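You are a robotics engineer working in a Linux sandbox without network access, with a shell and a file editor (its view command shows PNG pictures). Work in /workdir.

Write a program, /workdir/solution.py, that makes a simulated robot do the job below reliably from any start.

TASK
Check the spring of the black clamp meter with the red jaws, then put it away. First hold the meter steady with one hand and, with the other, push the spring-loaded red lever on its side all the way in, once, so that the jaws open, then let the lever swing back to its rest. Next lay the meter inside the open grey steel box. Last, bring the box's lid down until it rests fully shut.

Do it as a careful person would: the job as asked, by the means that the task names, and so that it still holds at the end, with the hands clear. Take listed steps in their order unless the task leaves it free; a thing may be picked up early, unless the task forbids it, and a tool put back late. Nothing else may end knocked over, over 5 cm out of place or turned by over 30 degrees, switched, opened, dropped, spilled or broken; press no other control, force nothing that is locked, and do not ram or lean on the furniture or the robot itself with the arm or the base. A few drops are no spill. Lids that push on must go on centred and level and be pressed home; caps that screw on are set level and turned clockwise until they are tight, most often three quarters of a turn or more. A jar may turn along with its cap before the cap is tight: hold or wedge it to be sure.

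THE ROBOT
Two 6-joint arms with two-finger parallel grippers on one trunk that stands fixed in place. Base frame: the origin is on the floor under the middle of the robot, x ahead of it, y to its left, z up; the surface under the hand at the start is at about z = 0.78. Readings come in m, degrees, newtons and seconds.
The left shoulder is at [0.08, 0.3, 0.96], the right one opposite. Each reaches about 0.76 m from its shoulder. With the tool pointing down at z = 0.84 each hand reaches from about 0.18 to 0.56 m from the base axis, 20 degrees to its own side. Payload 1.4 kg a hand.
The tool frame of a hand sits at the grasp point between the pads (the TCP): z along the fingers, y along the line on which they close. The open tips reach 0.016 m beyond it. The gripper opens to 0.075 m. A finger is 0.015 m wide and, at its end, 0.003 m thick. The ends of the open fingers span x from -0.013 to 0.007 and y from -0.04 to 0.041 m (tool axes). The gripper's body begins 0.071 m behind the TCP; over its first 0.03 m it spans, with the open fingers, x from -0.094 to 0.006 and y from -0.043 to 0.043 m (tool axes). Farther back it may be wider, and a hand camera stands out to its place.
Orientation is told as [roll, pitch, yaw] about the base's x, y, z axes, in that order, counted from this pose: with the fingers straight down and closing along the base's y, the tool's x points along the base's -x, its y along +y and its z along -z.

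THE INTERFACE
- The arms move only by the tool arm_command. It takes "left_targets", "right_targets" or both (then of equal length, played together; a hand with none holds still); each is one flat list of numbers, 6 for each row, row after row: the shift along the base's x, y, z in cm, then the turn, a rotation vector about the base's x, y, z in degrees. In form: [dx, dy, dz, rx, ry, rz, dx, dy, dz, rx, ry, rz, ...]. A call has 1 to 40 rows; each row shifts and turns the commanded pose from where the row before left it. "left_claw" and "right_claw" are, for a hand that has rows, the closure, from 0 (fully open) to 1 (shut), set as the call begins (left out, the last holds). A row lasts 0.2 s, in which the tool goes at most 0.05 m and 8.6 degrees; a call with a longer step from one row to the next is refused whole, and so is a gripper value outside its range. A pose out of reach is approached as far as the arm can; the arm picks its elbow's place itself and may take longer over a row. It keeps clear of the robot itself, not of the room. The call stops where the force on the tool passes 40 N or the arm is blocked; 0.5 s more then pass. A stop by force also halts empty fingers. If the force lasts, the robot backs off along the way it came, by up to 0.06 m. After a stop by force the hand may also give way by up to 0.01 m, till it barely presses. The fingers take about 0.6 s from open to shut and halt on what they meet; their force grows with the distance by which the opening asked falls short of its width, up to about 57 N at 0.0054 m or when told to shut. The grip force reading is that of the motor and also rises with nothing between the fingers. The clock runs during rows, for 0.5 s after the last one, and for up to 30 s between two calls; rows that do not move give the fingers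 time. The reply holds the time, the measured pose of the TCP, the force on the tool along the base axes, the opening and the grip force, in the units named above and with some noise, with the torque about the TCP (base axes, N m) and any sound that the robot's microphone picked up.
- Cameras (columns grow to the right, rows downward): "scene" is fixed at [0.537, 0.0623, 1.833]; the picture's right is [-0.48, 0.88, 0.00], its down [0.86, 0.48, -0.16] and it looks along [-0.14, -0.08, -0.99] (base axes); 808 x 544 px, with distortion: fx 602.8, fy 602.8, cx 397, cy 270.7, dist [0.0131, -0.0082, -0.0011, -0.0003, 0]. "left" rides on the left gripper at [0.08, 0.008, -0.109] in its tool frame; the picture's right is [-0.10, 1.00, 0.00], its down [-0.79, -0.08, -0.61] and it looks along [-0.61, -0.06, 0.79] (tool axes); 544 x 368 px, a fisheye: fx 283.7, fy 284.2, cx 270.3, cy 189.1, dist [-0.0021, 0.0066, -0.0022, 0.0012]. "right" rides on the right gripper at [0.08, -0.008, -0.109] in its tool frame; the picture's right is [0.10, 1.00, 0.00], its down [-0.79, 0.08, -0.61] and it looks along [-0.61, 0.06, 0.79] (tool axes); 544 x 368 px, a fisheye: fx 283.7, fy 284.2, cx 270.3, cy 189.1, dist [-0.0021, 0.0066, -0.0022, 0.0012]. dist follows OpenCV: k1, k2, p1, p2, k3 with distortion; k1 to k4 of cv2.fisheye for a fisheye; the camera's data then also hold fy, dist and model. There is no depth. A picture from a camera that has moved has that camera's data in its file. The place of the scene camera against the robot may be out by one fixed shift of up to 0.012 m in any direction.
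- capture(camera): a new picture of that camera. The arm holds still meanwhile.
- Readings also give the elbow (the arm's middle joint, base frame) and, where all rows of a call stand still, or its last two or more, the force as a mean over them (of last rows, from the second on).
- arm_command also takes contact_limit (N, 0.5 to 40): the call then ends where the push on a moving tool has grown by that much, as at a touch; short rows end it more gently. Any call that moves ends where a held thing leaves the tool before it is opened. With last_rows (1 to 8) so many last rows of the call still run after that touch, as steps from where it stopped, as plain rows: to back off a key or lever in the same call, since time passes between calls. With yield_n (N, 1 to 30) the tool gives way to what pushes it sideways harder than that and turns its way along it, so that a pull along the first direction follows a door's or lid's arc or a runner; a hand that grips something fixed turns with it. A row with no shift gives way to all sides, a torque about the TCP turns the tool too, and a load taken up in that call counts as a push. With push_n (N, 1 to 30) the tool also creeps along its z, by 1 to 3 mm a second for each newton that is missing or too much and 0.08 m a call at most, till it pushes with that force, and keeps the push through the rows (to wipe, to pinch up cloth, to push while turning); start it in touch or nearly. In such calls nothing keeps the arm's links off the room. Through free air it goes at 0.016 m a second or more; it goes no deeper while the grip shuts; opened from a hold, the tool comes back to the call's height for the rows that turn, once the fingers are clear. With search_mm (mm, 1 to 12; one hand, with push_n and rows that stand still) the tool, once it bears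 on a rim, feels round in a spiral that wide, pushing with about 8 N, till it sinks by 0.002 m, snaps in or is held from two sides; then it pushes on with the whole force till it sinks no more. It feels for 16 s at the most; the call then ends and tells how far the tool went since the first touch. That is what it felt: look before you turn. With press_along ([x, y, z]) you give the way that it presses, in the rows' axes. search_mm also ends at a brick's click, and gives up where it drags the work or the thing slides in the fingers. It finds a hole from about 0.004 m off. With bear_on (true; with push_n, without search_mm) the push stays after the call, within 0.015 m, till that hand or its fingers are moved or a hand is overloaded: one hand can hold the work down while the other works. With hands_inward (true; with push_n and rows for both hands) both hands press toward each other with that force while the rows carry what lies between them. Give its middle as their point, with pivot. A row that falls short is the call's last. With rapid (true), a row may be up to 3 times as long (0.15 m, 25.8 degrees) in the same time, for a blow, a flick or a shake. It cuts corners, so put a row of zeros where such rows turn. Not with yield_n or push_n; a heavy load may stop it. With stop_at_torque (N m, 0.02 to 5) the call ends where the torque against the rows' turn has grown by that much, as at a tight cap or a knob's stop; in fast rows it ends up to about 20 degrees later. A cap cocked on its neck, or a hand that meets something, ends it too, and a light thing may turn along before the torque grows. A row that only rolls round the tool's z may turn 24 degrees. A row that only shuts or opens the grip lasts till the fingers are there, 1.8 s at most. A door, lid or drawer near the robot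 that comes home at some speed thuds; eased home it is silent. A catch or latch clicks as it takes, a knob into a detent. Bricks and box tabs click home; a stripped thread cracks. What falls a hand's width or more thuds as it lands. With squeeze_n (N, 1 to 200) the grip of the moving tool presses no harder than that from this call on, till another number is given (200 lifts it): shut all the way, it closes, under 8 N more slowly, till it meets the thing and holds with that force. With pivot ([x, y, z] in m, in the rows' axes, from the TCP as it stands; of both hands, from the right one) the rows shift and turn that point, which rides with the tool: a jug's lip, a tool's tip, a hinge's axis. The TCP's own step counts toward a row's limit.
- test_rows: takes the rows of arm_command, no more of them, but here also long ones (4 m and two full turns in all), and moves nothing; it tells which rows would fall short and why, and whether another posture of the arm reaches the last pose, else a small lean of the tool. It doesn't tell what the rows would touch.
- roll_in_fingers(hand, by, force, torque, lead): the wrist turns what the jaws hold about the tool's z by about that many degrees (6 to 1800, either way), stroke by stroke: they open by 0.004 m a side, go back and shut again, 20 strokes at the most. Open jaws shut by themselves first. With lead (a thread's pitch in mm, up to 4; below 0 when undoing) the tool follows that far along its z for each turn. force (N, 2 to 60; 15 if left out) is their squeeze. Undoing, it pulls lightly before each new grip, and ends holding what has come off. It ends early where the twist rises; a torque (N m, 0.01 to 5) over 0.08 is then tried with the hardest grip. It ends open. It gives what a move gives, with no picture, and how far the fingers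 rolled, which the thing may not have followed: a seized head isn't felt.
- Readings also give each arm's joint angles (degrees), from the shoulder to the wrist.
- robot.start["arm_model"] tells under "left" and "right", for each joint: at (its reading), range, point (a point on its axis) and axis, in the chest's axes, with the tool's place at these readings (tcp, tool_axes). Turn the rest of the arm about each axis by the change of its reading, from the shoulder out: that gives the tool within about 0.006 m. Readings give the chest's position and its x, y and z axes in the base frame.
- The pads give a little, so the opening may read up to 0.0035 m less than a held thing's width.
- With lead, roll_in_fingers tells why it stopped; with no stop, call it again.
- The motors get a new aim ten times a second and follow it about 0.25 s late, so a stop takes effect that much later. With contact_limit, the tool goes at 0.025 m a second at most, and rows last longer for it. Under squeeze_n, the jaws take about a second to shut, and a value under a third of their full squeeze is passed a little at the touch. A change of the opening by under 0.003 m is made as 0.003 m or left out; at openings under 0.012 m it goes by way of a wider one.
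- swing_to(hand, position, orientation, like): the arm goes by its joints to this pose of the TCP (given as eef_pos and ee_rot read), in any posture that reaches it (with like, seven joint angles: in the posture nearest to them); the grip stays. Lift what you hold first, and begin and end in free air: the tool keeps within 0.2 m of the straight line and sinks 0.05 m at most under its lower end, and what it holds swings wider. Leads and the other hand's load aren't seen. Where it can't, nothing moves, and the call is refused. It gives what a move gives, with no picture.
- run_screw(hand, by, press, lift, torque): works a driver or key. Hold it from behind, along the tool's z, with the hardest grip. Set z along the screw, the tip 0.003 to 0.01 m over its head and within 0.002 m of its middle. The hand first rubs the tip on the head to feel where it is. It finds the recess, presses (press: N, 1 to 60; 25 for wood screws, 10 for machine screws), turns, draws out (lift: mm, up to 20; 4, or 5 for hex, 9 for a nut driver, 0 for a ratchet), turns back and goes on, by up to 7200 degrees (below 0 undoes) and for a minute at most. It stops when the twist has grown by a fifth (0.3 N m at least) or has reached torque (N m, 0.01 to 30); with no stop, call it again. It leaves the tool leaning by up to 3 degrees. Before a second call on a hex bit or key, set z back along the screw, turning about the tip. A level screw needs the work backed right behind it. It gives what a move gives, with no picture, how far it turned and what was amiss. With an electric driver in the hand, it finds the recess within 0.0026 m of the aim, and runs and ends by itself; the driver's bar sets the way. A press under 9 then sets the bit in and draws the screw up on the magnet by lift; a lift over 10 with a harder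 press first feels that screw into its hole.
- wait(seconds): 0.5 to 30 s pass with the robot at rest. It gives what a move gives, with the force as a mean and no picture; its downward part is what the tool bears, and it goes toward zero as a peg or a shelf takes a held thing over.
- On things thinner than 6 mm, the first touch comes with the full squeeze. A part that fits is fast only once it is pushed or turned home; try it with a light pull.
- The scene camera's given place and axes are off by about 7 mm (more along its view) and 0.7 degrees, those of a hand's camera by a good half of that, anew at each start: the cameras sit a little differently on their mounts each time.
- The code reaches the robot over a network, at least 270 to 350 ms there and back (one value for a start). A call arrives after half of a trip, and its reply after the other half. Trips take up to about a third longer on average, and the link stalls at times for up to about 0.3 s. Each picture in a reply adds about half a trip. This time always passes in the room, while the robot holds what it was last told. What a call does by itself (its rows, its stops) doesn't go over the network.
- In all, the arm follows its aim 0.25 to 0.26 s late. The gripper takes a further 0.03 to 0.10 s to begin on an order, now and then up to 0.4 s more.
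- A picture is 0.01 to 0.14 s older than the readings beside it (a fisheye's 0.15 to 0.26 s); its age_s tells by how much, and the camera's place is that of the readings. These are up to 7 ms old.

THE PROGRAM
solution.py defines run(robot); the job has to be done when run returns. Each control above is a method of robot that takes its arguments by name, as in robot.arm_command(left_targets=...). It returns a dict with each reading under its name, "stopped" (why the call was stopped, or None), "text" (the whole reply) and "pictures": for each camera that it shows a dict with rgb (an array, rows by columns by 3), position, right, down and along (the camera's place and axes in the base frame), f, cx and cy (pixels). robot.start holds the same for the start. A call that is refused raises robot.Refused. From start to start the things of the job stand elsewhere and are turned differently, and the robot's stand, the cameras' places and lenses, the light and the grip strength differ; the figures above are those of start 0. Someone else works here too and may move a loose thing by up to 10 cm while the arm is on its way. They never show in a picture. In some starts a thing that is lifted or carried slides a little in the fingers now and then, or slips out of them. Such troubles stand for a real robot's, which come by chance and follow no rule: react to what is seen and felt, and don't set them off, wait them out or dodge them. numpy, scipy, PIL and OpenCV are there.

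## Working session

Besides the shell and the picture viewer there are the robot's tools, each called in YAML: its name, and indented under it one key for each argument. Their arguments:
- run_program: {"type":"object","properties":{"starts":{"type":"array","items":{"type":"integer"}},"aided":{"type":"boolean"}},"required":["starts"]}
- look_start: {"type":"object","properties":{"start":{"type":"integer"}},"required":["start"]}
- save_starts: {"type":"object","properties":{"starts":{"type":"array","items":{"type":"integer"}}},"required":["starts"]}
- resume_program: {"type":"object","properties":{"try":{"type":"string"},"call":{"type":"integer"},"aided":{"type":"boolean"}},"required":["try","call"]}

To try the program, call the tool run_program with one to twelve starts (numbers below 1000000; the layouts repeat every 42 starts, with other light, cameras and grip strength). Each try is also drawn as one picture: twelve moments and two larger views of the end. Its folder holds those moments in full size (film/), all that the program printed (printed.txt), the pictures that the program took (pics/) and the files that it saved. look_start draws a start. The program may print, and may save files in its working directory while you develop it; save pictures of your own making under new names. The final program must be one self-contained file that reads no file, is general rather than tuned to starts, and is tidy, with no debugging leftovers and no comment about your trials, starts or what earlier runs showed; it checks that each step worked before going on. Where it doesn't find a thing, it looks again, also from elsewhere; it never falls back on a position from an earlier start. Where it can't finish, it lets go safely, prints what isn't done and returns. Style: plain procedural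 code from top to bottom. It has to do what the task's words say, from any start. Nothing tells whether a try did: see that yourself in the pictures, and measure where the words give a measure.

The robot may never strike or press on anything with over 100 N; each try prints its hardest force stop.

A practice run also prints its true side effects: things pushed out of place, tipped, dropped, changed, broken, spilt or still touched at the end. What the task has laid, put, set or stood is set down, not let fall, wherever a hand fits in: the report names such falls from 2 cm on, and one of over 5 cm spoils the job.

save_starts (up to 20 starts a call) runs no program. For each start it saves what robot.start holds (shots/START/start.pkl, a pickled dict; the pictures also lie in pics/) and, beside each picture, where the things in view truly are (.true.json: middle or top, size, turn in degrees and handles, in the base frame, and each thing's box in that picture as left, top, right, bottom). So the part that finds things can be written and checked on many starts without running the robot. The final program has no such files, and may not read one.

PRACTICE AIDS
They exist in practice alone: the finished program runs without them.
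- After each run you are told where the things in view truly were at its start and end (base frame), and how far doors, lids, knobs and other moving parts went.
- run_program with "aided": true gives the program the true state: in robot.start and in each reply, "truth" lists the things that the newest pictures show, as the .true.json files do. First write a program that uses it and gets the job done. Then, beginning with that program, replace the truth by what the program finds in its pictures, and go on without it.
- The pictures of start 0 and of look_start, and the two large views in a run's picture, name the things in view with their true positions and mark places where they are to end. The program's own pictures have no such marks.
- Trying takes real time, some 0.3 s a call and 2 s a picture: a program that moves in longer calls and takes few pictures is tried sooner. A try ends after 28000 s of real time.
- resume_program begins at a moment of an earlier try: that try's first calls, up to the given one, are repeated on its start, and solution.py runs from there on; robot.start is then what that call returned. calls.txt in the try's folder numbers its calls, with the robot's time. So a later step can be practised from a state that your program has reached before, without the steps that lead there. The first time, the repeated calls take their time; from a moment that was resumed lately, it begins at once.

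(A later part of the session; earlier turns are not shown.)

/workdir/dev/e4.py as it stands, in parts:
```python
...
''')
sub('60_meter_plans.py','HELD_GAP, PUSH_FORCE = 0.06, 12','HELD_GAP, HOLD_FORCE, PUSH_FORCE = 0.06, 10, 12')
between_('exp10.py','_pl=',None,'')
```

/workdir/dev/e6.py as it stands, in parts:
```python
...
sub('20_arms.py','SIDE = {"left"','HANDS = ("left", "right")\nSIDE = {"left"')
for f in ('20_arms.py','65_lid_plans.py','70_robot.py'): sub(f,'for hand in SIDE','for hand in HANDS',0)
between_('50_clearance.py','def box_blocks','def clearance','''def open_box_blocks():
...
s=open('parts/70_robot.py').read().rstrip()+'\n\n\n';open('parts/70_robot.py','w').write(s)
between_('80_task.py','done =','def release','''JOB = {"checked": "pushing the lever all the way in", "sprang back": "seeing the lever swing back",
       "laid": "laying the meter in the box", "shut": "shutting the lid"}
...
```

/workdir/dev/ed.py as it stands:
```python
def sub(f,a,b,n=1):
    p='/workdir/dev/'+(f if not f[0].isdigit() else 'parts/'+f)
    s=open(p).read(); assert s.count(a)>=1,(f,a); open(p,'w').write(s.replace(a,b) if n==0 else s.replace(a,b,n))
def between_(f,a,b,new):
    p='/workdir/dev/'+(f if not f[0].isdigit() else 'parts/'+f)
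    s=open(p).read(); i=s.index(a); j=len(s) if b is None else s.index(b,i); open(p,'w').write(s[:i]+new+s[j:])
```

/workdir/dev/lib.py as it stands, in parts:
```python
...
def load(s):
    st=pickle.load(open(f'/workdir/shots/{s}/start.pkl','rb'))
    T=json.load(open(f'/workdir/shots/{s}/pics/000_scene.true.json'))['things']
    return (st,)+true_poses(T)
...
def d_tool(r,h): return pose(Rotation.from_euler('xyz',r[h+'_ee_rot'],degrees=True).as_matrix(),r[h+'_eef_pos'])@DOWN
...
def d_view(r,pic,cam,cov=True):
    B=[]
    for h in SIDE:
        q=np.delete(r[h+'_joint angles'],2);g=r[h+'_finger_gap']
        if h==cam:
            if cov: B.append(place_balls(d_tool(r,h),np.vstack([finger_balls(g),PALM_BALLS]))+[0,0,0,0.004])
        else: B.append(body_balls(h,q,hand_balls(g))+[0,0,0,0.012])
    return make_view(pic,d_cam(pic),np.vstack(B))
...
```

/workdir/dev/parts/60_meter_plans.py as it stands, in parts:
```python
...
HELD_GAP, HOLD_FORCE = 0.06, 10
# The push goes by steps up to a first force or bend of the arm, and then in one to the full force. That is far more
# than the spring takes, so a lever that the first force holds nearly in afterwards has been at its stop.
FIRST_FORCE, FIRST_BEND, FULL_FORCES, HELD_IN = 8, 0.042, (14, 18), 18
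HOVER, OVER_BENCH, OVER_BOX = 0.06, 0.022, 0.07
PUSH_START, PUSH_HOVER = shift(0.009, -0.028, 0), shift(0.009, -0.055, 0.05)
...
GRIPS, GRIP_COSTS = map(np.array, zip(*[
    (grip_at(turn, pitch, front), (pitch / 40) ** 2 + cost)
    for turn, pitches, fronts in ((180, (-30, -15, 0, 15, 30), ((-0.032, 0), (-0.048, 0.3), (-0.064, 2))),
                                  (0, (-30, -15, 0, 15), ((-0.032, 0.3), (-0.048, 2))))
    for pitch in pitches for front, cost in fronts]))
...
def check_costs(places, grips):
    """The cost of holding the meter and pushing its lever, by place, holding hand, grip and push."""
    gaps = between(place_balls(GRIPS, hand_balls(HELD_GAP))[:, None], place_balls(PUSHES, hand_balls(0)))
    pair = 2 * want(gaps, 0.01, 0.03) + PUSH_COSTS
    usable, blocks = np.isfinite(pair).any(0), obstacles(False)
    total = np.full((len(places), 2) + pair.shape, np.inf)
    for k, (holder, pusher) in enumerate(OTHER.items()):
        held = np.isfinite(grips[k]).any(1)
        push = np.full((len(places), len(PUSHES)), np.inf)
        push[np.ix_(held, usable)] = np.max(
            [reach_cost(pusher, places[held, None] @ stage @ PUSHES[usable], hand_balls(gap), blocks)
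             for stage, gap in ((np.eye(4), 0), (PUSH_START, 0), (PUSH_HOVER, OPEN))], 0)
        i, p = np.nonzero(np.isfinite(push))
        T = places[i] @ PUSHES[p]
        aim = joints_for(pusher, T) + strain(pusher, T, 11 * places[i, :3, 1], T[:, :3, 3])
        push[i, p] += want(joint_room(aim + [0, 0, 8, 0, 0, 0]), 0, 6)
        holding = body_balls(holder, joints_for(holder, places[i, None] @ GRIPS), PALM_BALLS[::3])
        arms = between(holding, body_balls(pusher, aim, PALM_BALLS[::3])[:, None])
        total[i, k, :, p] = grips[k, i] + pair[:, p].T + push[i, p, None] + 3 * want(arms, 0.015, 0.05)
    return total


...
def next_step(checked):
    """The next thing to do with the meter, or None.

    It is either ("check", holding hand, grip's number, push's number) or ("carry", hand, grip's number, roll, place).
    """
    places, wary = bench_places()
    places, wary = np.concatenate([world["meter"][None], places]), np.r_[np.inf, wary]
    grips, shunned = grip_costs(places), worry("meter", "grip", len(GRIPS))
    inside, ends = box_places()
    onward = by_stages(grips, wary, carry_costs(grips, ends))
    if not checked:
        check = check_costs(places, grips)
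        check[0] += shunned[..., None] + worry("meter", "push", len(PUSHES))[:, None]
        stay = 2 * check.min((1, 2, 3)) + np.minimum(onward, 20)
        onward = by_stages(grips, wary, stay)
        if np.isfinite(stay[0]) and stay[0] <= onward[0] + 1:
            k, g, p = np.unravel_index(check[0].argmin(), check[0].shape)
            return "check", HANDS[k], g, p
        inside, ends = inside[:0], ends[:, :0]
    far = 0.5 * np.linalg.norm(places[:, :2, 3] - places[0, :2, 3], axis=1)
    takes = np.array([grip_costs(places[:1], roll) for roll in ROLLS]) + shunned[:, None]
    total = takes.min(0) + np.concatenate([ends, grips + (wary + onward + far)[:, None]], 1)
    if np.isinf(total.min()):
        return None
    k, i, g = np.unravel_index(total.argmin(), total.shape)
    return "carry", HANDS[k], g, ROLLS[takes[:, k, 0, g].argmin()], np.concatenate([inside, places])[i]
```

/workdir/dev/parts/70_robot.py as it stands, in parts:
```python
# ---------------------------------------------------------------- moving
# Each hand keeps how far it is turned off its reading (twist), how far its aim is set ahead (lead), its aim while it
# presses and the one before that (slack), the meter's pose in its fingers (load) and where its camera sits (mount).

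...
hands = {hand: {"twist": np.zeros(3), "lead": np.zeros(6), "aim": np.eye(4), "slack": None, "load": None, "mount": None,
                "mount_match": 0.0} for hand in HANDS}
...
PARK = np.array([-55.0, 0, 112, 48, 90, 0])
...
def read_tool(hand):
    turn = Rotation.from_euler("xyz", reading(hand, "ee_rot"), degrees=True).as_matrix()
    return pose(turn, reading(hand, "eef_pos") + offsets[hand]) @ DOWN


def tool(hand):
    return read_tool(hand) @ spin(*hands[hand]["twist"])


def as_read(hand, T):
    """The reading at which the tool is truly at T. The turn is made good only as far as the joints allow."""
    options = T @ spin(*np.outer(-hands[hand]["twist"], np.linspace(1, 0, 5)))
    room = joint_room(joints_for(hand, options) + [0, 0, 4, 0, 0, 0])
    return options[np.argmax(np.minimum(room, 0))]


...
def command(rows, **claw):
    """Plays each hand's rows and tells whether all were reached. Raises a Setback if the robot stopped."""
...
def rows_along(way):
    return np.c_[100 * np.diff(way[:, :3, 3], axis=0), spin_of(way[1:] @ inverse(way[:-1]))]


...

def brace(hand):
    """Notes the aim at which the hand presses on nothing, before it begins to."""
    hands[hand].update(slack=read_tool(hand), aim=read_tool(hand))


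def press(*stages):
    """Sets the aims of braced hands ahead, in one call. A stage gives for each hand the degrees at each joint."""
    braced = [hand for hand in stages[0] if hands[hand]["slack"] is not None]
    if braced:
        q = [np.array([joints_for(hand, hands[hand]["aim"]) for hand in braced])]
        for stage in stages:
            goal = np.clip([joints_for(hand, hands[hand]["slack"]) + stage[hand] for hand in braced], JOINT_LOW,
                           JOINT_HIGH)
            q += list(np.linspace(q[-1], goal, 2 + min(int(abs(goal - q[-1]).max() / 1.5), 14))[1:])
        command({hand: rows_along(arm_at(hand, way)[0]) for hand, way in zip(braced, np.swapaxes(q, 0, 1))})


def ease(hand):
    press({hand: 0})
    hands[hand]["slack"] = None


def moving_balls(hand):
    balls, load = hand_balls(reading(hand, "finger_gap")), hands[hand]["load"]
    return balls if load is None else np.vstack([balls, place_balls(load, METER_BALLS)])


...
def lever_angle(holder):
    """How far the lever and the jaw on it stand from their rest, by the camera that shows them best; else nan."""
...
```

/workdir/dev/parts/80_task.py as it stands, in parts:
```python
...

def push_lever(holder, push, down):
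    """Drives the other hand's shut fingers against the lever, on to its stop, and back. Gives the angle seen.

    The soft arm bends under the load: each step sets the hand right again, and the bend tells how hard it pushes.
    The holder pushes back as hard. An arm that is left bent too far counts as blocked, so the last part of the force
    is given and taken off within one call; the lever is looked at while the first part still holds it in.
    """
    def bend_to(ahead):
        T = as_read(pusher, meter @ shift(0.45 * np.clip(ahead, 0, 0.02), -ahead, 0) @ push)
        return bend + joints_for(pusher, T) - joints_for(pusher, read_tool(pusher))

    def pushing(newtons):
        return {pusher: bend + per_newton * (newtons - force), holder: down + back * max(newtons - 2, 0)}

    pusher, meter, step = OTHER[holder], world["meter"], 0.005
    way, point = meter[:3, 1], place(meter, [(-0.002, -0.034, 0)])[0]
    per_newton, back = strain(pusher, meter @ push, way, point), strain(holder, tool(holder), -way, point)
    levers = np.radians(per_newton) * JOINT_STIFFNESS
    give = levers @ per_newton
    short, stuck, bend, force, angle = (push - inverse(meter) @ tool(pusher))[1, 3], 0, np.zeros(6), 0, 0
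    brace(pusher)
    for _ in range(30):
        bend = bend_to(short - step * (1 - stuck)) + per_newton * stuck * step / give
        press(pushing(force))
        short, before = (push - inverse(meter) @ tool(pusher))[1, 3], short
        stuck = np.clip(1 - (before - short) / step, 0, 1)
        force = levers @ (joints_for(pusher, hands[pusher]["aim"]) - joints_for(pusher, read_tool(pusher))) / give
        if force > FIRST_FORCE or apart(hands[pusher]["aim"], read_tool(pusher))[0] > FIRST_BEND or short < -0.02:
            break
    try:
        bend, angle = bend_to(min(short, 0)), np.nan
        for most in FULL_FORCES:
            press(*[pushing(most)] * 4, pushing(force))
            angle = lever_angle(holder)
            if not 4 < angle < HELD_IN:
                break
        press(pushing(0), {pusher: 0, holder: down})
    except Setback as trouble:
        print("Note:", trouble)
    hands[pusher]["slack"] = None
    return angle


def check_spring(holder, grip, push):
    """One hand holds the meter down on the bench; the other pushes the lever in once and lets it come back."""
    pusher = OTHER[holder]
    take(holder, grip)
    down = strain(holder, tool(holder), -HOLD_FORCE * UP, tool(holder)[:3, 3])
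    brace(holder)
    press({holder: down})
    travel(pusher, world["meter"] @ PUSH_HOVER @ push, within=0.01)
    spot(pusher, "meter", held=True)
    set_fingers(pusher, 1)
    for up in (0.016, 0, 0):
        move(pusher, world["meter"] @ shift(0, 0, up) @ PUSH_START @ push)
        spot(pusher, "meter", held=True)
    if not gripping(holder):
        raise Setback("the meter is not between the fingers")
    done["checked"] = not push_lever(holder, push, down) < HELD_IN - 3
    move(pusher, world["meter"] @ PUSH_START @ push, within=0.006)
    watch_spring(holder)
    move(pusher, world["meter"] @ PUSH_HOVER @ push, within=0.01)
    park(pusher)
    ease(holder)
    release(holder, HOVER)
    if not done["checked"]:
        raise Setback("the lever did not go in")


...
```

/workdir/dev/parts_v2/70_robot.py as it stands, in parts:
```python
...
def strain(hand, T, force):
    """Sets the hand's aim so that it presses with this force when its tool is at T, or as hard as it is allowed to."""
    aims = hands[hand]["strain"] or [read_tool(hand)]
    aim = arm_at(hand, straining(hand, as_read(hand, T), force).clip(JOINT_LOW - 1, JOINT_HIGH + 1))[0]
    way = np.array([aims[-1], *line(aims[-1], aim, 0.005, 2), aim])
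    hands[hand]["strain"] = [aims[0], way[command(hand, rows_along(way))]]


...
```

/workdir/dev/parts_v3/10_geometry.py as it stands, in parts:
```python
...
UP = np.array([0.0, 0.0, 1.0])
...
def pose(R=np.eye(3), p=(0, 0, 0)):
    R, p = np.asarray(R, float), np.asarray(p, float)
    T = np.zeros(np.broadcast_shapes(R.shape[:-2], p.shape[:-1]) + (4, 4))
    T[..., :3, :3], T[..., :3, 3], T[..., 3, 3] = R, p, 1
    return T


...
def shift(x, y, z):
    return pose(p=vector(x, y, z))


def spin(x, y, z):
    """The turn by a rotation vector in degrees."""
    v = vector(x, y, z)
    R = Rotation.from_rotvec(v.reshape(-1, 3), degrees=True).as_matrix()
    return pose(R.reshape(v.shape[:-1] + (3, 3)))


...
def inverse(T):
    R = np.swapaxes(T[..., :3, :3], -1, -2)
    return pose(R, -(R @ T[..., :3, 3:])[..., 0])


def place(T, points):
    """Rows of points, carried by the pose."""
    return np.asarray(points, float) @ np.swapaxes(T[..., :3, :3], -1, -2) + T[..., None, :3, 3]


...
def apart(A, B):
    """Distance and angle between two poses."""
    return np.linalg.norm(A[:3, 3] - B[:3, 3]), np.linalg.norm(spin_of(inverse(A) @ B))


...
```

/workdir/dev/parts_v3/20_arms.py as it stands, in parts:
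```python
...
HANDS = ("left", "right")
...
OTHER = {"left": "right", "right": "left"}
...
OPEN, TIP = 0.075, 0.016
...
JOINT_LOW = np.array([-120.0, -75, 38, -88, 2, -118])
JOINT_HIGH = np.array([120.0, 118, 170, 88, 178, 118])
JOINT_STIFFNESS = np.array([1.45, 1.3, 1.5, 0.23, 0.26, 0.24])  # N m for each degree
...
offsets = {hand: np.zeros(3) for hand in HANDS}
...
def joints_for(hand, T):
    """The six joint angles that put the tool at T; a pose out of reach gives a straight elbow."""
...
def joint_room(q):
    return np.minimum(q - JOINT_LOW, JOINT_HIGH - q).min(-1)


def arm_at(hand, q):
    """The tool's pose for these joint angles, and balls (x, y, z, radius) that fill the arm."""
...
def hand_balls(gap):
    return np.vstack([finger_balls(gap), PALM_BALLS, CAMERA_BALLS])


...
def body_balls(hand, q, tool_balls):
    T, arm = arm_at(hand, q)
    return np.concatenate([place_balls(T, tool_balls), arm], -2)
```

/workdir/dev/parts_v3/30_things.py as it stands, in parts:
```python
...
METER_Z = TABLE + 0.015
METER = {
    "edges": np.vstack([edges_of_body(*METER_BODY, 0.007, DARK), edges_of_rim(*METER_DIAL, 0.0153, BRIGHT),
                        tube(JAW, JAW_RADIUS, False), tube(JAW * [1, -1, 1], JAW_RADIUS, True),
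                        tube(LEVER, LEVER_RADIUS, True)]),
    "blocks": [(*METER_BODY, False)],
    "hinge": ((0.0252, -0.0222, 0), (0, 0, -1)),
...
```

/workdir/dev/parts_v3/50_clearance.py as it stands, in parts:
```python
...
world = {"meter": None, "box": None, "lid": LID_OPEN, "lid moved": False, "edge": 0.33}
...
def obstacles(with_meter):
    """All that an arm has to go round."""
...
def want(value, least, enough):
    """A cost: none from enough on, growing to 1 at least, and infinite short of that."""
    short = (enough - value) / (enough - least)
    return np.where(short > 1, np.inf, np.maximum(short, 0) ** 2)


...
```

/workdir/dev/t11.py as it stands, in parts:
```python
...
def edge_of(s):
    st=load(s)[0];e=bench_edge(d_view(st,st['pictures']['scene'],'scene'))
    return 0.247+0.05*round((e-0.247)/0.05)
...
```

```bash
cd /workdir/dev; cat > e7.py <<'E'
from ed import *
f='70_robot.py'
sub(f,'''its aim while it
# presses and the one before that (slack), the meter's pose in its fingers (load) and where its camera sits (mount).''','''its aim while it
# presses, its joint angles before that (slack), the meter's pose in its fingers (load) and its camera's (mount).''')
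between_(f,'def brace','def moving_balls','''def brace(hand):
    """Notes and gives the joint angles at which the hand presses on nothing, before it begins to."""
    hands[hand].update(slack=joints_for(hand, read_tool(hand)), aim=read_tool(hand))
    return hands[hand]["slack"]


def press(*stages):
    """Takes the aims of braced hands through the stages in one call. A stage gives each hand's joint angles."""
    braced = [hand for hand in stages[0] if hands[hand]["slack"] is not None]
    if braced:
        q = [np.array([joints_for(hand, hands[hand]["aim"]) for hand in braced])]
        for stage in stages:
            goal = np.clip([stage[hand] for hand in braced], JOINT_LOW, JOINT_HIGH)
            q += list(np.linspace(q[-1], goal, 2 + min(int(abs(goal - q[-1]).max() / 1.5), 14))[1:])
        command({hand: rows_along(arm_at(hand, way)[0]) for hand, way in zip(braced, np.swapaxes(q, 0, 1))})


def ease(hand):
    press({hand: hands[hand]["slack"]})
    hands[hand]["slack"] = None


''')
f='80_task.py'
between_(f,'def push_lever','def check_spring','''def push_lever(holder, push, down):
    """Drives the other hand's shut fingers against the lever until it gives no more, then back. Gives the angles seen.

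    The soft arm bends under the load: each step sets the hand right again, and the bend tells how hard it pushes.
    The holder pushes back as hard. An arm that is left bent too far counts as blocked, so the higher forces are given
    only within a call; between them a lesser one keeps the lever in while it is looked at.
    """
    def measure():
        """How far the hand is short of the push, its force, and the part of its bend that comes of friction."""
        bend = joints_for(pusher, hands[pusher]["aim"]) - joints_for(pusher, read_tool(pusher))
        newtons = levers @ bend / give
        return (push - inverse(meter) @ tool(pusher))[1, 3], newtons, bend - per_newton * newtons

    def pushing(ahead, newtons):
        T = as_read(pusher, meter @ shift(0.45 * np.clip(ahead, 0, 0.02), -ahead, 0) @ push)
        return {pusher: joints_for(pusher, T) + friction + per_newton * newtons,
                holder: down + back * max(newtons - 2, 0)}

    pusher, meter, step, stuck, angles = OTHER[holder], world["meter"], 0.005, 0, []
    way, point = meter[:3, 1], place(meter, [(-0.002, -0.034, 0)])[0]
    per_newton, back = strain(pusher, meter @ push, way, point), strain(holder, tool(holder), -way, point)
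    levers = np.radians(per_newton) * JOINT_STIFFNESS
    give, clear = levers @ per_newton, brace(pusher)
    short, force, friction = measure()
    try:
        for _ in range(30):
            press(pushing(short - step * (1 - stuck), force + stuck * step / give))
            before, (short, force, friction) = short, measure()
            stuck = np.clip(1 - (before - short) / step, 0, 1)
            if force > FIRST_FORCE or apart(hands[pusher]["aim"], read_tool(pusher))[0] > FIRST_BEND or short < -0.02:
                break
        for most in PUSH_FORCES:
            press(*[pushing(min(short, 0) - 0.012, most)] * 4, pushing(min(short, 0), force))
            short, _, friction = measure()
            angles.append(lever_angle(holder))
            if short < -0.02 or any(angle > NEARLY_IN for angle in angles[:-1]):
                break
        press(pushing(short, 0), {pusher: clear, holder: down})
    except Setback as trouble:
        print("Note:", trouble)
        press(pushing(short, 0), {pusher: clear, holder: down})
    hands[pusher]["slack"] = None
    return angles


''')
sub(f,'''        press(pushing(short, 0), {pusher: clear, holder: down})
    except Setback as trouble:
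        print("Note:", trouble)
        press(pushing(short, 0), {pusher: clear, holder: down})
''','''        press(pushing(short, 0), {pusher: clear, holder: down})
    except Setback as trouble:
        print("Note:", trouble)
''')
sub(f,'''    down = strain(holder, tool(holder), -HOLD_FORCE * UP, tool(holder)[:3, 3])
    brace(holder)
''','''    down = brace(holder) + strain(holder, tool(holder), -HOLD_FORCE * UP, tool(holder)[:3, 3])
''')
sub(f,'''not push_lever(holder, push, down) < HELD_IN - 3''','''not all(angle < NEARLY_IN - 2 for angle in push_lever(holder, push, down))''')
f='60_meter_plans.py'
between_(f,'# The push goes by steps','HOVER, OVER_BENCH','''# The push goes by small steps up to a first force or bend of the arm. Then the lever is looked at after each of the
# higher forces; once it is nearly in, the next takes it to its stop.
FIRST_FORCE, FIRST_BEND, PUSH_FORCES, NEARLY_IN = 8, 0.04, (11, 14, 17, 20), 20
''')
sub(f,'11 * places','PUSH_FORCES[0] * places')
sub(f,'''        push[i, p] += want(joint_room(aim + [0, 0, 8, 0, 0, 0]), 0, 6)
''','''        bend = np.linalg.norm((arm_at(pusher, aim)[0] - T)[:, :3, 3], axis=1)
        push[i, p] += (want(joint_room(aim + [0, 0, 8, 0, 0, 0]), 0, 6) + 2 * want(aim[:, 2], 30, 75)
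                       + (np.maximum(bend - 0.05, 0) / 0.015) ** 2)
''')
E
python e7.py; awk 'length>120' parts/*; (python t11.py 0 2 3 4 5 6 7 8 9 10 11 12 13 14 15 16 17 18 19 20 > /tmp/a.txt &  python t11.py 21 22 23 24 25 26 27 28 29 30 31 32 33 34 35 36 37 38 39 > /tmp/b.txt; wait); cat /tmp/a.txt /tmp/b.txt
```

```text
0 e0.35 M(0.50 -0.25 83) B(0.57 0.15 89) r g19~0 (0.47 -0.07 15 0) | check l g13 p33 | l g15~0 BOX(0.00 -0.02 180 8) 6s
2 e0.30 M(0.40 -0.28 75) B(0.45 0.07 -10) r g19~0 (0.42 -0.12 15 0) | check l g12 p34 | r g17~0 BOX(-0.02 0.00 0 0) 5s
3 e0.40 M(0.54 -0.21 -119) B(0.53 0.06 -50) r g0~0 (0.44 -0.22 165 0) | check r g7 p27 | r g3~0 (0.48 -0.17 -59 0) | l g15~0 BOX(0.00 0.00 0 0) 2s
4 e0.30 M(0.52 -0.14 139) B(0.54 0.12 166) r g0~0 (0.50 -0.20 105 0) | r g19~0 (0.40 -0.12 15 0) | check l g12 p34 | l g17~-6 BOX(0.00 0.00 180 0) 8s
5 e0.30 M(0.38 -0.10 -9) B(0.50 0.21 59) l g17~0 (0.38 -0.10 -120 0) | check l g10 p19 | l g6~0 BOX(0.00 0.00 180 0) 65s
6 e0.30 M(0.50 -0.08 116) B(0.41 0.22 -34) r g3~0 (0.36 -0.07 150 0) | check r g10 p19 | l g3~0 BOX(0.00 0.00 180 0) 11s
7 e0.30 M(0.45 -0.18 -176) B(0.53 0.02 -69) r g0~-12 (0.36 -0.17 150 0) | check r g9 p35 | r g6~0 (0.38 -0.15 -75 0) | l g17~0 BOX(0.00 0.00 0 0) 6s
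8 e0.35 M(0.49 -0.23 10) B(0.53 0.13 122) r g15~0 (0.45 -0.10 15 0) | check l g12 p85 | l g15~-6 BOX(0.00 0.00 180 0) 3s
9 e0.35 M(0.46 -0.13 92) B(0.49 0.17 78) r g19~0 (0.47 -0.07 15 0) | check l g13 p33 | l g17~-6 BOX(0.00 0.00 180 0) 5s
10 e0.30 M(0.44 -0.09 135) B(0.39 0.25 -91) r g6~0 (0.38 -0.07 -135 0) | check l g9 p35 | l g3~0 BOX(0.00 0.00 180 0) 13s
11 e0.30 M(0.37 -0.17 59) B(0.41 0.08 -101) r g19~0 (0.40 -0.20 0 0) | check l g13 p34 | r g17~0 BOX(0.00 0.00 180 0) 4s
12 e0.30 M(0.36 -0.25 -131) B(0.40 0.20 -88) r g6~0 (0.36 -0.15 135 0) | check r g9 p35 | l g0~0 BOX(0.00 0.00 170 0) 9s
13 e0.30 M(0.52 -0.23 43) B(0.48 0.07 -151) r g17~0 (0.40 -0.20 0 0) | check l g13 p34 | r g17~0 BOX(0.00 0.00 180 0) 3s
14 e0.35 M(0.60 -0.15 -34) B(0.56 0.14 -7) r g17~6 (0.41 -0.10 119 0) | check r g13 p19 | l g0~0 BOX(0.00 0.00 170 0) 7s
15 e0.35 M(0.49 -0.17 73) B(0.48 0.29 179) r g6~0 (0.41 -0.07 -120 0) | check l g9 p35 | l g6~0 BOX(0.01 0.00 0 0) 9s
16 e0.40 M(0.54 -0.07 39) B(0.48 0.18 95) r g17~0 (0.50 -0.05 15 0) | check l g13 p33 | l g15~0 BOX(0.00 0.00 180 0) 3s
17 e0.45 M(0.54 -0.23 -170) B(0.58 0.14 29) r g0~0 (0.51 -0.22 89 0) | r g15~0 (0.55 -0.10 -45 0) | check l g15 p90 | l g15~0 BOX(0.00 0.00 0 0) 2s
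18 e0.30 M(0.40 -0.07 142) B(0.54 0.17 89) r g19~0 (0.42 -0.07 15 0) | check l g12 p34 | l g17~0 BOX(0.00 0.00 180 0) 8s
19 e0.35 M(0.47 -0.14 126) B(0.50 0.15 -101) r g19~0 (0.45 -0.07 15 0) | check l g13 p33 | l g6~0 BOX(0.00 0.00 0 0) 4s
20 e0.30 M(0.35 -0.19 -108) B(0.47 0.08 -174) r g0~0 (0.36 -0.25 89 0) | r g19~0 (0.40 -0.20 0 0) | check l g13 p34 | r g17~0 BOX(0.01 0.00 180 0) 4s
21 e0.25 M(0.39 -0.30 112) B(0.48 0.17 -99) r g6~0 (0.31 -0.10 105 0) | check r g12 p34 | l g3~0 BOX(0.00 0.00 180 0) 14s
22 e0.40 M(0.44 -0.26 75) B(0.56 0.29 89) r g3~0 (0.44 -0.05 -105 0) | check l g9 p23 | l g17~0 BOX(0.00 0.00 -9 0) 6sbash:  6509 Killed                     python t11.py 21 22 23 24 25 26 27 28 29 30 31 32 33 34 35 36 37 38 39 > /tmp/b.txt
```

```bash
cd /workdir/dev; free -m; cat /sys/fs/cgroup/memory.max 2>/dev/null; cat > t41.py <<'E'
from t11 import *
import tracemalloc,resource
def peak(name,f,*a):
    tracemalloc.start();t=time.time();r=f(*a);print(name,'%.0f MB %.1f s'%(tracemalloc.get_traced_memory()[1]/1e6,time.time()-t));tracemalloc.stop();return r
for s in map(int,sys.argv[1:]):
    st,M,B=load(s);world.update(meter=M,box=B,edge=edge_of(s))
    places,wary=peak('bench',bench_places);print(len(places))
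    grips=peak('grips',grip_costs,places);peak('box',box_places);peak('check',check_costs,places,grips);peak('lid',plan_lid)
    v=d_view(st,st['pictures']['scene'],'scene')
    peak('search meter',search_meter,v,shift(0.48,0,METER_Z),(0.24,0.46),range(0,360,8))
    peak('locate',locate,v,METER,M,0,(0.01,0.01,0.004,1,1,5,0.1))
    peak('vantage',vantage,'left',np.eye(4),M[:3,3],PARK,obstacles(True))
    peak('route',route,'right',arm_at('right',PARK)[0],shift(0,0,0.06)@M@GRIPS[6],hand_balls(OPEN),obstacles(True),body_balls('left',PARK,hand_balls(OPEN))[::2],False)
print(resource.getrusage(0).ru_maxrss/1e3)
E
python t41.py 21
```

```text
               total        used        free      shared  buff/cache   available
Mem:            3984         333        3651          13         220        3650
Swap:              0           0           0
bench 11 MB 0.0 s
2376
grips 282 MB 0.9 s
box 79 MB 0.2 s
check 2788 MB 5.1 s
lid 5 MB 0.4 s
search meter 20 MB 0.6 s
locate 36 MB 0.1 s
vantage 26 MB 0.0 s
route 125 MB 0.3 s
2845.132
```

```bash
cd /workdir/dev; cat > e7.py <<'E'
from ed import *
f='60_meter_plans.py'
sub(f,'''        check = check_costs(places, grips)
''','''        check = np.concatenate([check_costs(places[k:k + 100], grips[:, k:k + 100]) for k in range(0, len(places), 100)])
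''')
sub(f,'''        check = np.concatenate([check_costs(places[k:k + 100], grips[:, k:k + 100]) for k in range(0, len(places), 100)])
''','''        batches = np.array_split(np.arange(len(places)), 1 + len(places) // 100)
        check = np.concatenate([check_costs(places[batch], grips[:, batch]) for batch in batches])
''')
sub('t41.py',"peak('check',check_costs,places,grips)","peak('next',next_step,False)")
E
python e7.py; python t41.py 21; python t11.py 23 24 25 26 27 28 29 30 31 32 33 34 35 36 37 38 39
```

```text
bench 11 MB 0.0 s
2376
grips 282 MB 1.0 s
box 79 MB 0.2 s
next 320 MB 6.6 s
lid 5 MB 0.4 s
search meter 20 MB 0.6 s
locate 36 MB 0.1 s
vantage 26 MB 0.0 s
route 125 MB 0.3 s
456.192
23 e0.25 M(0.47 -0.07 46) B(0.36 0.23 -73) r g19~0 (0.31 -0.07 119 0) | check r g9 p35 | l g3~0 BOX(0.00 0.00 180 0) 16s
24 e0.40 M(0.49 -0.19 -103) B(0.54 0.25 174) r g6~0 (0.44 -0.10 -105 0) | check l g9 p23 | l g17~6 BOX(0.00 0.00 180 0) 8s
25 e0.40 M(0.52 -0.19 18) B(0.56 0.21 148) r g17~0 (0.50 -0.05 15 0) | check l g13 p33 | l g15~0 BOX(0.00 0.00 180 0) 7s
26 e0.25 M(0.37 -0.18 87) B(0.36 0.23 -106) r g6~0 (0.31 -0.10 105 0) | check r g12 p34 | l g3~0 BOX(0.00 0.00 0 0) 16s
27 e0.35 M(0.55 -0.21 -59) B(0.55 0.17 5) r g6~0 (0.41 -0.10 119 0) | check r g9 p35 | l g0~0 BOX(0.00 0.00 170 0) 8s
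28 e0.40 M(0.53 -0.11 -10) B(0.61 0.13 109) r g19~6 (0.50 -0.15 -45 0) | check l g15 p59 | l g15~0 BOX(0.00 -0.02 180 8) 4s
29 e0.30 M(0.53 -0.15 174) B(0.49 0.18 -6) r g0~0 (0.38 -0.07 -135 0) | check l g9 p35 | l g3~0 BOX(0.00 0.00 180 0) 13s
30 e0.30 M(0.41 -0.10 57) B(0.54 0.16 -35) r g19~0 (0.42 -0.07 15 0) | check l g12 p34 | l g17~0 BOX(0.00 0.00 0 0) 13s
31 e0.45 M(0.52 -0.16 -51) B(0.56 0.17 -114) r g6~0 (0.55 -0.10 -45 0) | check l g15 p90 | l g15~0 BOX(0.00 0.00 170 0) 4s
32 e0.30 M(0.41 -0.18 -76) B(0.48 0.18 89) r g19~0 (0.42 -0.07 15 0) | check l g12 p34 | l g17~0 BOX(0.00 0.00 180 0) 9s
33 e0.35 M(0.53 -0.25 -55) B(0.47 0.14 -161) r g19~0 (0.45 -0.12 15 0) | check l g13 p33 | r g15~0 BOX(0.00 0.00 180 0) 6s
34 e0.25 M(0.32 -0.23 18) B(0.51 0.09 -29) r g19~0 (0.37 -0.10 15 0) | check l g12 p34 | l g17~0 BOX(0.00 0.00 0 0) 13s
35 e0.35 M(0.54 -0.29 152) B(0.57 0.19 -100) r g3~0 (0.41 -0.10 -120 0) | check l g9 p35 | l g3~6 BOX(0.00 0.00 -10 8) 10s
36 e0.35 M(0.49 -0.18 -141) B(0.46 0.15 -100) r g3~0 (0.49 -0.17 89 0) | r g19~0 (0.47 -0.10 15 0) | check l g13 p33 | r g15~0 BOX(0.00 0.00 180 0) 10s
37 e0.30 M(0.36 -0.21 58) B(0.51 0.09 -24) r g19~0 (0.42 -0.07 15 0) | check l g12 p34 | l g17~0 BOX(0.00 0.00 0 0) 10s
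38 e0.35 M(0.47 -0.29 -84) B(0.53 -0.00 -179) r g3~0 (0.47 -0.30 75 0) | r g15~0 (0.45 0.20 45 0) | l g19~0 (0.41 0.20 -105 0) | check l g9 p35 | l g17~0 BOX(0.02 0.00 180 0) 10s
39 e0.25 M(0.41 -0.28 164) B(0.42 0.06 37) r g3~0 (0.41 -0.27 89 0) | r g19~0 (0.37 -0.20 0 0) | check l g12 p34 | r g19~0 BOX(0.00 0.00 0 0) 9s
```

```bash
cd /workdir/dev; sed -n 261,290p ../runs/034_start28/trace.txt | cut -c1-200;  sed -n 313,340p ../runs/034_start24/trace.txt | cut -c1-200; sed -n 57,62p ../runs/034_start24/trace.txt | cut -c1-200; sed -n 184,226p ../runs/034_start24/trace.txt | cut -c1-260
```

```text
== lid ('left', 10, 12)
157 t308 l 27  [419.  237.9 987.3] F [2.9 1.1 0.1] gap 74.9 stops so far: 1
158 cap left lever -0.0 lid 105.0 M (637 133 799 y-72) 0 B (615 133 780 y109) 0
  adopt left offset [  2.7   9.6 -10.8] twist [ 4.   2.5 -2.2] mount 0.99
  fit 158 box 0.58/79 a105.0 mv34 n1
159 t310 l 3  [420.9 221.7 984.6] F [4.6 2.7 0.1] gap 74.9 stops so far: 1
160 cap left lever -0.0 lid 105.0 M (637 133 799 y-72) 0 B (615 133 780 y109) 0
  adopt left offset [  4.6   8.7 -14.2] twist [ 6.   3.9 -1.8] mount 0.99
  fit 160 box 0.45/81 a105.0 mv27 n1
161 t312 l 2  [419.8 224.  987.6] F [3.5 0.4 0.5] gap 74.9 stops so far: 1
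162 t315 l 12  [450.7 175.6 971.3] F [-3.3  0.4  0.4] gap 74.9 stops so far: 1
163 t320 l 21  [619.9 231.9 896.5] F [-7.8  0.4 -1.7] gap 74.9 stops so far: 1
164 t324 l 15  [599.6 269.5 892.9] F [-0.9 -0.3 -3.4] gap 74.9 heard: click stops so far: 1
165 cap left lever -0.0 lid -0.0 M (637 133 799 y-72) 0 B (615 133 780 y109) 0
  fit 165 box 0.76/97 a105.0 mv0 n4
  lidangle 105.0 true -0.0
  !! next_move the lid is not shut
166 t327 l 9  [573.  310.8 993.2] F [-1.7 -2.8 -2.7] gap 74.9 stops so far: 1
167 t333 l 23  [237.4 552.4 950.8] F [3.4 1.8 1.5] gap 74.9 stops so far: 1
168 cap scene lever -0.0 lid -0.0 M (637 133 799 y-72) 0 B (615 133 780 y109) 0
  fit 168 box 0.60/136 a-0.0 mv29 n8
  survey missing [] edge 0.404 (635 129 799 y-72) (616 126 780 y109)
== lid ('left', 4, 12)
180 t382 l 25  [ 404.5  112.6 1045.4] F [-4.2  4.9 -5.6] gap 74.7 
181 cap left lever -0.0 lid 105.0 M (539 246 799 y164) 0 B (537 249 780 y174) 0
  adopt left offset [-3.8  7.1  0.9] twist [ 2.2 -0.5 -3.5] mount 0.95
  fit 181 box 0.89/271 a105.0 mv137 n1
182 t385 l 4  [ 419.4  116.6 1036.8] F [-0.7 -0.5  2.1] gap 74.7 
183 cap left lever -0.0 lid 105.0 M (539 246 799 y164) 0 B (537 249 780 y174) 0
  adopt left offset [-4.2  4.9  0.9] twist [ 2.3 -0.7 -3.3] mount 0.95
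  fit 183 box 0.93/252 a105.0 mv131 n1
184 t389 l 13  [450.8 122.1 986.5] F [-1.1  0.4  1.9] gap 74.7 
185 t394 l 22  [468.2 310.6 885.6] F [0.9 0.3 0.7] gap 74.9 
186 t398 l 15  [475.  357.  901.4] F [-2.6 -2.9 -0.7] gap 74.7 heard: click
187 cap left lever -0.0 lid -0.0 M (539 246 799 y164) 0 B (537 249 780 y174) 0
  fit 187 box 0.66/264 a105.7 mv53 n4
  lidangle 105.7 true -0.0
  !! next_move the lid is not shut
188 t404 l 18  [237.8 553.7 947.4] F [-2.1 -0.9 -1.5] gap 74.7 
189 cap scene lever -0.0 lid -0.0 M (539 246 799 y164) 0 B (537 249 780 y174) 0
  fit 189 box 0.63/132 a0.0 mv54 n8
  survey missing [] edge 0.408 (546 254 799 y164) (540 257 780 y174)
== check left g10 p19 from (449 -125 795 y-105)
33 t75 l 35  [457.6 -72.3 865.5] F [-7.5  4.6 -0.6] gap 75.0 
34 cap left lever -0.0 lid 105.0 M (467 -184 795 y-115) 0 B (537 249 780 y174) 0
  !! spot the left hand does not see the meter
  fit 34 meter 0.08/181 a-0.0 mv4 n7
  !! next_move the left hand does not see the meter
== carry left g15 roll6 to (542 257 799 y-6) BOX from (450 -128 795 y-105)
106 t229 l 40  [380.8 -80.2 913.8] F [ 3.8 -5.   3.5] gap 74.8 
107 t233 l 13  [456.7 -92.1 863.5] F [-4.6  3.4  0.6] gap 74.8 
108 cap left lever -0.0 lid 105.0 M (447 -135 795 y-105) 0 B (537 249 780 y174) 0
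  adopt left offset [ 2.  12.3  3.6] twist [-0.3 -2.2 -2.2] mount 0.95
  fit 108 meter 0.94/207 a-0.0 mv47 n1
109 t235 l 5  [459.2 -92.5 835.7] F [-9.4  9.6 -0.5] gap 74.8 
110 cap left lever -0.0 lid 105.0 M (447 -135 795 y-105) 0 B (537 249 780 y174) 0
  adopt left offset [ 3.9 14.2  1.7] twist [-0.9 -2.4 -2.3] mount 0.95
  fit 110 meter 0.93/181 a-0.0 mv33 n1
111 t237 l 1  [459.3 -96.6 836.7] F [0.7 0.7 0.8] gap 74.8 
112 t239 l 8  [457.8 -95.5 803.3] F [-1.   0.2  0.6] gap 74.8 
113 cap left lever -0.0 lid 105.0 M (447 -135 795 y-105) 0 B (537 249 780 y174) 0
  adopt left offset [ 3.7 14.5  1.5] twist [-0.8 -2.2 -2.4] mount 0.95
  fit 113 meter 0.86/149 a0.0 mv24 n1
114 t242 l 1  [458.5 -95.6 803. ] F [-0.9  0.9  1.7] gap 61.5 
115 cap left lever -0.0 lid 105.0 M (446 -135 795 y-105) 0 B (537 249 780 y174) 0
  fit 115 meter 0.83/128 a0.0 mv17 n1
  load [-48.5  -0.1   9.6] tilt 0.2
116 t244 l 4  [451.2 -88.5 807. ] F [-5.5  5.8 -5. ] gap 61.5 
117 t246 l 4  [459.7 -95.2 823.1] F [-6.2  4.3 -5.8] gap 61.5 
118 cap left lever -0.0 lid 105.0 M (447 -134 813 y-104) 1 B (537 249 780 y174) 0
  fit 118 meter 0.76/128 a0.0 mv14 n1
  load [-48.5  -0.1   9.6] tilt 0.4
119 t251 l 40  [ 496.6  -88.2 1024.6] F [-4.5  2.7 -5.2] gap 61.4 left hand out of reach, approached as far as the arm can: row 17 (row 17: the arm can't take that pose from this posture; short by 0.023 m and 5.0 deg
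120 t256 l 18  [460.2 -92.9 836.9] F [-2.8  2.3 -3.7] gap 59.8 
121 t258 l 3  [457.7 -94.4 821.1] F [ 6.1 -5.4 -3.3] gap 59.8 
122 t259 l 2  [459.6 -95.7 825.6] F [ 6.9 -5.3 -3.7] gap 59.8 
123 cap left lever -0.0 lid 105.0 M (447 -134 815 y-105) 5 B (537 249 780 y174) 0
  fit 123 meter 0.74/123 a-0.0 mv14 n1
  load [-47.9   0.3  11. ] tilt 2.1
124 t261 l 3  [457.4 -95.6 818.8] F [13.1 -9.6 -4.2] gap 59.8 
125 t264 l 8  [459.  -95.7 807. ] F [ 0.3 -1.4  0.7] gap 59.8 
126 t265 l 1  [ 461.5 -100.2  811.7] F [-3.4  2.   0.6] gap 74.8 
127 t267 l 8  [ 464.4 -104.6  868.4] F [-0.6  1.2 -1.5] gap 74.8 
  !! next_move the left hand cannot reach that far
128 t276 l 38  [238.6 551.5 955. ] F [-2.1 -4.6 -2.5] gap 74.8 
129 cap scene lever -0.0 lid 105.0 M (446 -135 795 y-105) 0 B (537 249 780 y174) 0
  fit 129 box 0.85/232 a105.0 mv97 n1
  survey missing [] edge 0.408 (451 -128 795 y-104) (542 257 780 y174)
130 cap scene lever -0.0 lid 105.0 M (446 -135 795 y-105) 0 B (537 249 780 y174) 0
  fit 130 meter 0.95/212 a-0.0 mv58 n1
  survey missing [] edge 0.408 (449 -128 795 y-105) (542 257 780 y174)
```

```bash
cd /workdir/dev; cat > t42.py <<'E'
from show import *
for run in sorted(glob.glob('/workdir/runs/02[23]*')+glob.glob('/workdir/runs/034*')):
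    L=pickle.load(open(run+'/log.pkl','rb'))
    for i,e in enumerate(L):
        if e['name']=='capture' and e['kw']['camera']!='scene' and pickle.loads(e['world'])['lid moved']:
            print(run[-11:],e['n'],e['truth']['lid'],'click' in L[i-1]['reply']['text'],['%.0f: %.2f/%d mv%d s%d'%(f['angle'],f['match'],f['points'],f['moving'],f['score']) for k,c,f in e['fits'] if k=='box'])
        if e['name']=='capture' and e['kw']['camera']=='scene' and pickle.loads(e['world'])['lid moved']:
            print('      scene',e['truth']['lid'],['%.0f: %.2f/%d mv%d s%d'%(f['angle'],f['match'],f['points'],f['moving'],f['score']) for k,c,f in e['fits'] if k=='box'][:4])
E
python t42.py; python show.py 034_start24 187 189 34
```

```text
/022_start0 165 -0.0 True ['0: 0.88/104 mv71 s59', '11: 0.61/118 mv50 s33', '13: 0.60/119 mv50 s34', '105: 0.33/78 mv0 s1']
      scene -0.0 ['0: 0.76/158 mv55 s72', '105: 0.35/232 mv0 s11']
022_start10 144 -0.0 True ['-0: 0.80/121 mv72 s51', '3: 0.65/112 mv71 s29', '9: 0.33/114 mv36 s-5', '105: 0.36/175 mv1 s-2']
      scene -0.0 ['0: 0.60/136 mv28 s41', '105: 0.29/232 mv0 s-2', '105: 0.07/206 mv3 s-47', '105: 0.29/232 mv1 s-7']
022_start17 183 -0.0 True ['-1: 0.91/107 mv78 s59', '9: 0.29/114 mv15 s-2', '16: 0.46/151 mv7 s10', '105: 0.53/173 mv3 s25']
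      scene -0.0 ['0: 0.63/97 mv4 s31', '105: 0.27/232 mv0 s-7', '105: 0.34/224 mv10 s6', '105: 0.08/232 mv9 s-52']
022_start28 241 -0.0 True ['1: 0.89/109 mv80 s57', '5: 0.45/128 mv57 s11', '15: 0.41/166 mv29 s3', '105: 0.52/158 mv3 s19']
      scene -0.0 ['-0: 0.59/136 mv28 s39', '105: 0.23/232 mv0 s-16', '105: 0.25/232 mv0 s-12', '105: 0.22/232 mv20 s-33']
/023_start0 208 -0.0 True ['0: 0.87/104 mv70 s58', '11: 0.61/117 mv51 s34', '12: 0.62/118 mv53 s35', '105: 0.33/77 mv0 s1']
      scene -0.0 ['0: 0.75/158 mv55 s70', '105: 0.35/232 mv0 s12']
023_start16 250 -0.0 True ['1: 0.77/112 mv68 s51', '4: 0.60/113 mv65 s31', '14: 0.41/132 mv31 s14', '105: 0.45/84 mv0 s11']
      scene -0.0 ['-0: 0.34/176 mv0 s6', '105: 0.26/232 mv0 s-10', '105: 0.05/154 mv2 s-38', '105: 0.04/206 mv1 s-53']
023_start16 255 -0.0 False ['-0: 0.93/149 mv95 s87', '105: 0.52/138 mv50 s28']
023_start17 222 -0.0 True ['-1: 0.92/110 mv79 s63', '10: 0.30/113 mv12 s-1', '16: 0.53/156 mv9 s22', '104: 0.55/175 mv3 s28']
      scene -0.0 ['0: 0.65/97 mv4 s33', '105: 0.26/232 mv0 s-10', '105: 0.34/224 mv10 s6', '105: 0.11/232 mv15 s-48']
023_start28 335 -0.0 True ['0: 0.67/112 mv74 s39', '5: 0.36/137 mv48 s1', '20: 0.32/145 mv23 s-1', '105: 0.47/160 mv3 s13']
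      scene -0.0 ['-0: 0.59/136 mv28 s39', '105: 0.23/232 mv0 s-15', '105: 0.25/232 mv0 s-12', '105: 0.18/232 mv17 s-40']
/023_start3 191 -0.0 True ['-1: 0.75/99 mv56 s44', '10: 0.50/108 mv36 s21', '15: 0.58/111 mv44 s29', '105: 0.60/76 mv0 s8']
      scene -0.0 ['-0: 0.65/118 mv26 s41', '105: 0.29/232 mv0 s-4', '105: 0.21/194 mv22 s-20', '105: 0.33/201 mv0 s4']
/023_start7 176 -0.0 True ['-0: 0.86/133 mv98 s71', '1: 0.88/133 mv95 s66', '14: 0.42/157 mv48 s16', '103: 0.42/211 mv26 s21']
      scene -0.0 ['0: 0.67/100 mv27 s36', '105: 0.29/232 mv3 s-2', '105: 0.62/106 mv0 s31', '105: 0.32/232 mv19 s0']
/034_start0 150 -0.0 True ['0: 0.87/104 mv70 s58', '11: 0.59/120 mv51 s32', '12: 0.60/119 mv51 s33', '105: 0.33/78 mv0 s2']
      scene -0.0 ['0: 0.75/158 mv55 s70', '105: 0.35/232 mv0 s11']
034_start22 146 -0.0 True ['1: 0.68/101 mv59 s37', '8: 0.57/115 mv44 s30', '12: 0.42/117 mv44 s10', '105: 0.36/72 mv1 s3']
      scene -0.0 ['0: 0.62/136 mv29 s43', '105: 0.29/232 mv1 s-1', '105: 0.17/206 mv20 s-29', '105: 0.23/232 mv4 s-16']
034_start24 187 -0.0 True ['-1: 0.59/179 mv87 s47', '7: 0.55/187 mv83 s43', '14: 0.30/189 mv43 s0', '106: 0.66/264 mv53 s79']
      scene -0.0 ['0: 0.63/132 mv54 s43', '105: 0.30/232 mv7 s0', '105: 0.32/194 mv0 s-2', '105: 0.05/232 mv0 s-58']
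034_start28 165 -0.0 True ['-2: 0.52/114 mv59 s19', '5: 0.31/117 mv35 s0', '17: 0.46/149 mv17 s6', '105: 0.76/97 mv0 s27']
      scene -0.0 ['-0: 0.60/136 mv29 s40', '105: 0.23/232 mv1 s-15', '105: 0.25/232 mv0 s-13', '105: 0.22/232 mv22 s-32']
```

View /workdir/view/c1.png

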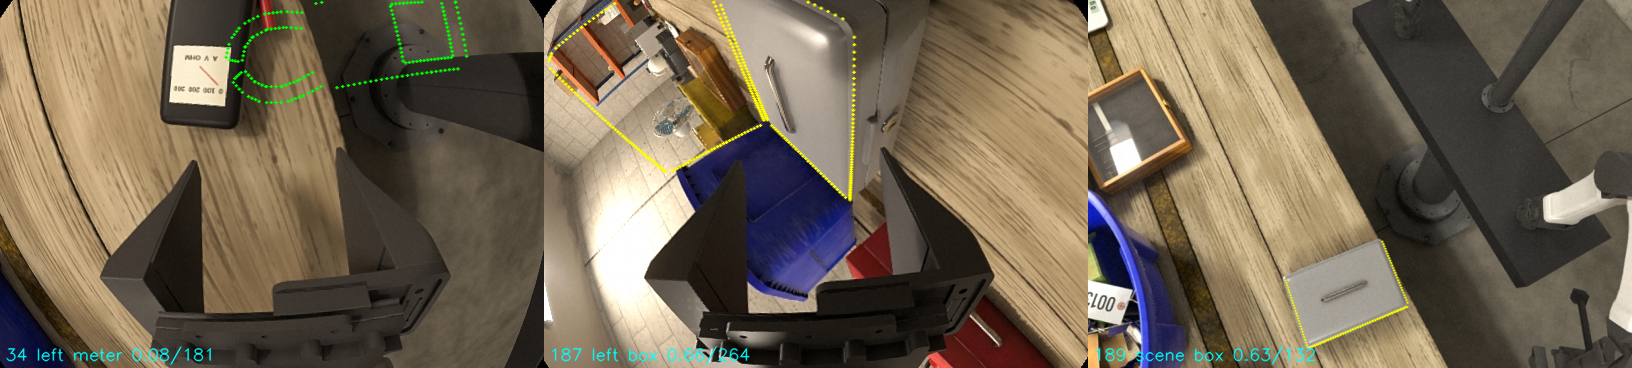

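```bash
cd /workdir/dev; cat > t43.py <<'E'
from show import *
np.set_printoptions(precision=0,suppress=True,linewidth=220)
for run in sorted(glob.glob('/workdir/runs/02[23]*')+glob.glob('/workdir/runs/03[4-9]*')+glob.glob('/workdir/runs/0[4-9]*')):
    if not os.path.exists(run+'/log.pkl'): continue
    if len(sys.argv)>1 and not any(a in run for a in sys.argv[1:]): continue
    L=pickle.load(open(run+'/log.pkl','rb'))
    for i,e in enumerate(L):
        m=re.search(r"(\w+) hand out of reach.*?row (\d+) \((.*?)\)",e['reply']['text'])
        if e['name']=='arm_command' and m:
            h=m[1];n=int(m[2]);print(run[-11:],e['n'],h,m[3])
            for k in HANDS: offsets[k]=np.zeros(3)
            T=d_tool(e['reading'],h);rows=np.reshape(e['kw'][h+'_targets'],(-1,6))
            for j,row in enumerate(rows[:n+2]):
                T=pose((spin(*row[3:])@T)[:3,:3],T[:3,3]+row[:3]/100)
                if j>=n-3: print('    row',j+1,1000*T[:3,3],joints_for(h,T))
            print('    got',np.delete(e['reply'][h+'_joint angles'],2))
st=load(0)[0];print([j['range'] for j in st['arm_model']['left']['joints']] if 'joints' in st['arm_model']['left'] else st['arm_model']['left'])
print([ (k,e['reply'][k]) for e in L for k in e['reply'] if 'heard' in k or 'sound' in k][:5])
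E
python t43.py
```

```text
023_start16 167 left row 11: joint 4 at its end (1 is at the shoulder
    row 9 [465.  68. 934.] [ 33.  51.  41.  82. 109.  47.]
    row 10 [462.  82. 951.] [ 31.  50.  39.  86. 108.  45.]
    row 11 [465. 101. 957.] [ 29.  49.  39.  87. 107.  42.]
    row 12 [472. 121. 956.] [ 26.  49.  39.  87. 107.  38.]
    row 13 [478. 141. 957.] [ 24.  49.  40.  86. 106.  33.]
    got [ 30.  52.  34.  88. 108.  45.]
023_start17 183 right row 1: the arm can't take that pose from this posture; short by 0.0 m and 3.0 degrees
    row 1 [506. -57. 803.] [ 28.  55.  64.  50. 102.  59.]
    got [ 28.  55.  64.  51. 101.  59.]
034_start22 2 left row 8: the arm would meet the robot's body; short by 0.01 m and 0.0 degrees
    row 6 [233. 299. 886.] [  1.  -8. 134.  54.  90.  -0.]
    row 7 [219. 299. 885.] [  1. -12. 137.  54.  90.   0.]
    row 8 [209. 299. 885.] [  1. -14. 139.  55.  90.   0.]
    row 9 [205. 299. 885.] [  1. -15. 140.  55.  90.   0.]
    got [  1. -11. 136.  54.  90.  -0.]
034_start24 119 left row 17: the arm can't take that pose from this posture; short by 0.023 m and 5.0 degrees
    row 15 [ 496.  -85. 1002.] [41. 47. 41. 51. 89.  6.]
    row 16 [ 498.  -82. 1023.] [40. 45. 41. 50. 90. 10.]
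    row 17 [ 501.  -79. 1045.] [40. 43. 41. 50. 91. 15.]
    row 18 [ 510.  -67. 1051.] [38. 41. 44. 48. 91. 16.]
    row 19 [ 523.  -50. 1055.] [36. 39. 47. 45. 91. 16.]
    got [42. 55. 19. 64. 95.  9.]
{'at': [0.23, 7.88, 0.0, 118.17, 53.55, 89.7, -0.08], 'range': [[-148.0, 173.0], [-88.0, 118.0], [0.0, 0.0], [2.0, 175.0], [-88.0, 88.0], [2.0, 178.0], [-118.0, 118.0]], 'point': [[0.06, 0.3, -0.0409], [0.08, 0.2999, 0.0], [0.08, 0.2999, 0.0], [0.1162, 0.2997, 0.2615], [0.3496, 0.2988, 0.1658], [0.3896, 0.2987, 0.0921], [0.3503, 0.2986, 0.0565]], 'axis': [[0.0, 0.0, -1.0], [0.0041, 1.0, 0.0], [0.0, 0.0, 0.0], [0.0041, 1.0, 0.0], [0.0041, 1.0, 0.0], [1.0, -0.0041, 0.0069], [-0.0069, 0.0052, 1.0]], 'slides': [False, False, False, False, False, False, False], 'tcp': [0.3073, 0.2982, -0.0748], 'tool_axes': [[-1.0, 0.0055, -0.0069], [0.0056, 1.0, -0.0052], [0.0069, -0.0052, -1.0]]}
[('heard', 'thud'), ('heard', 'click')]
```

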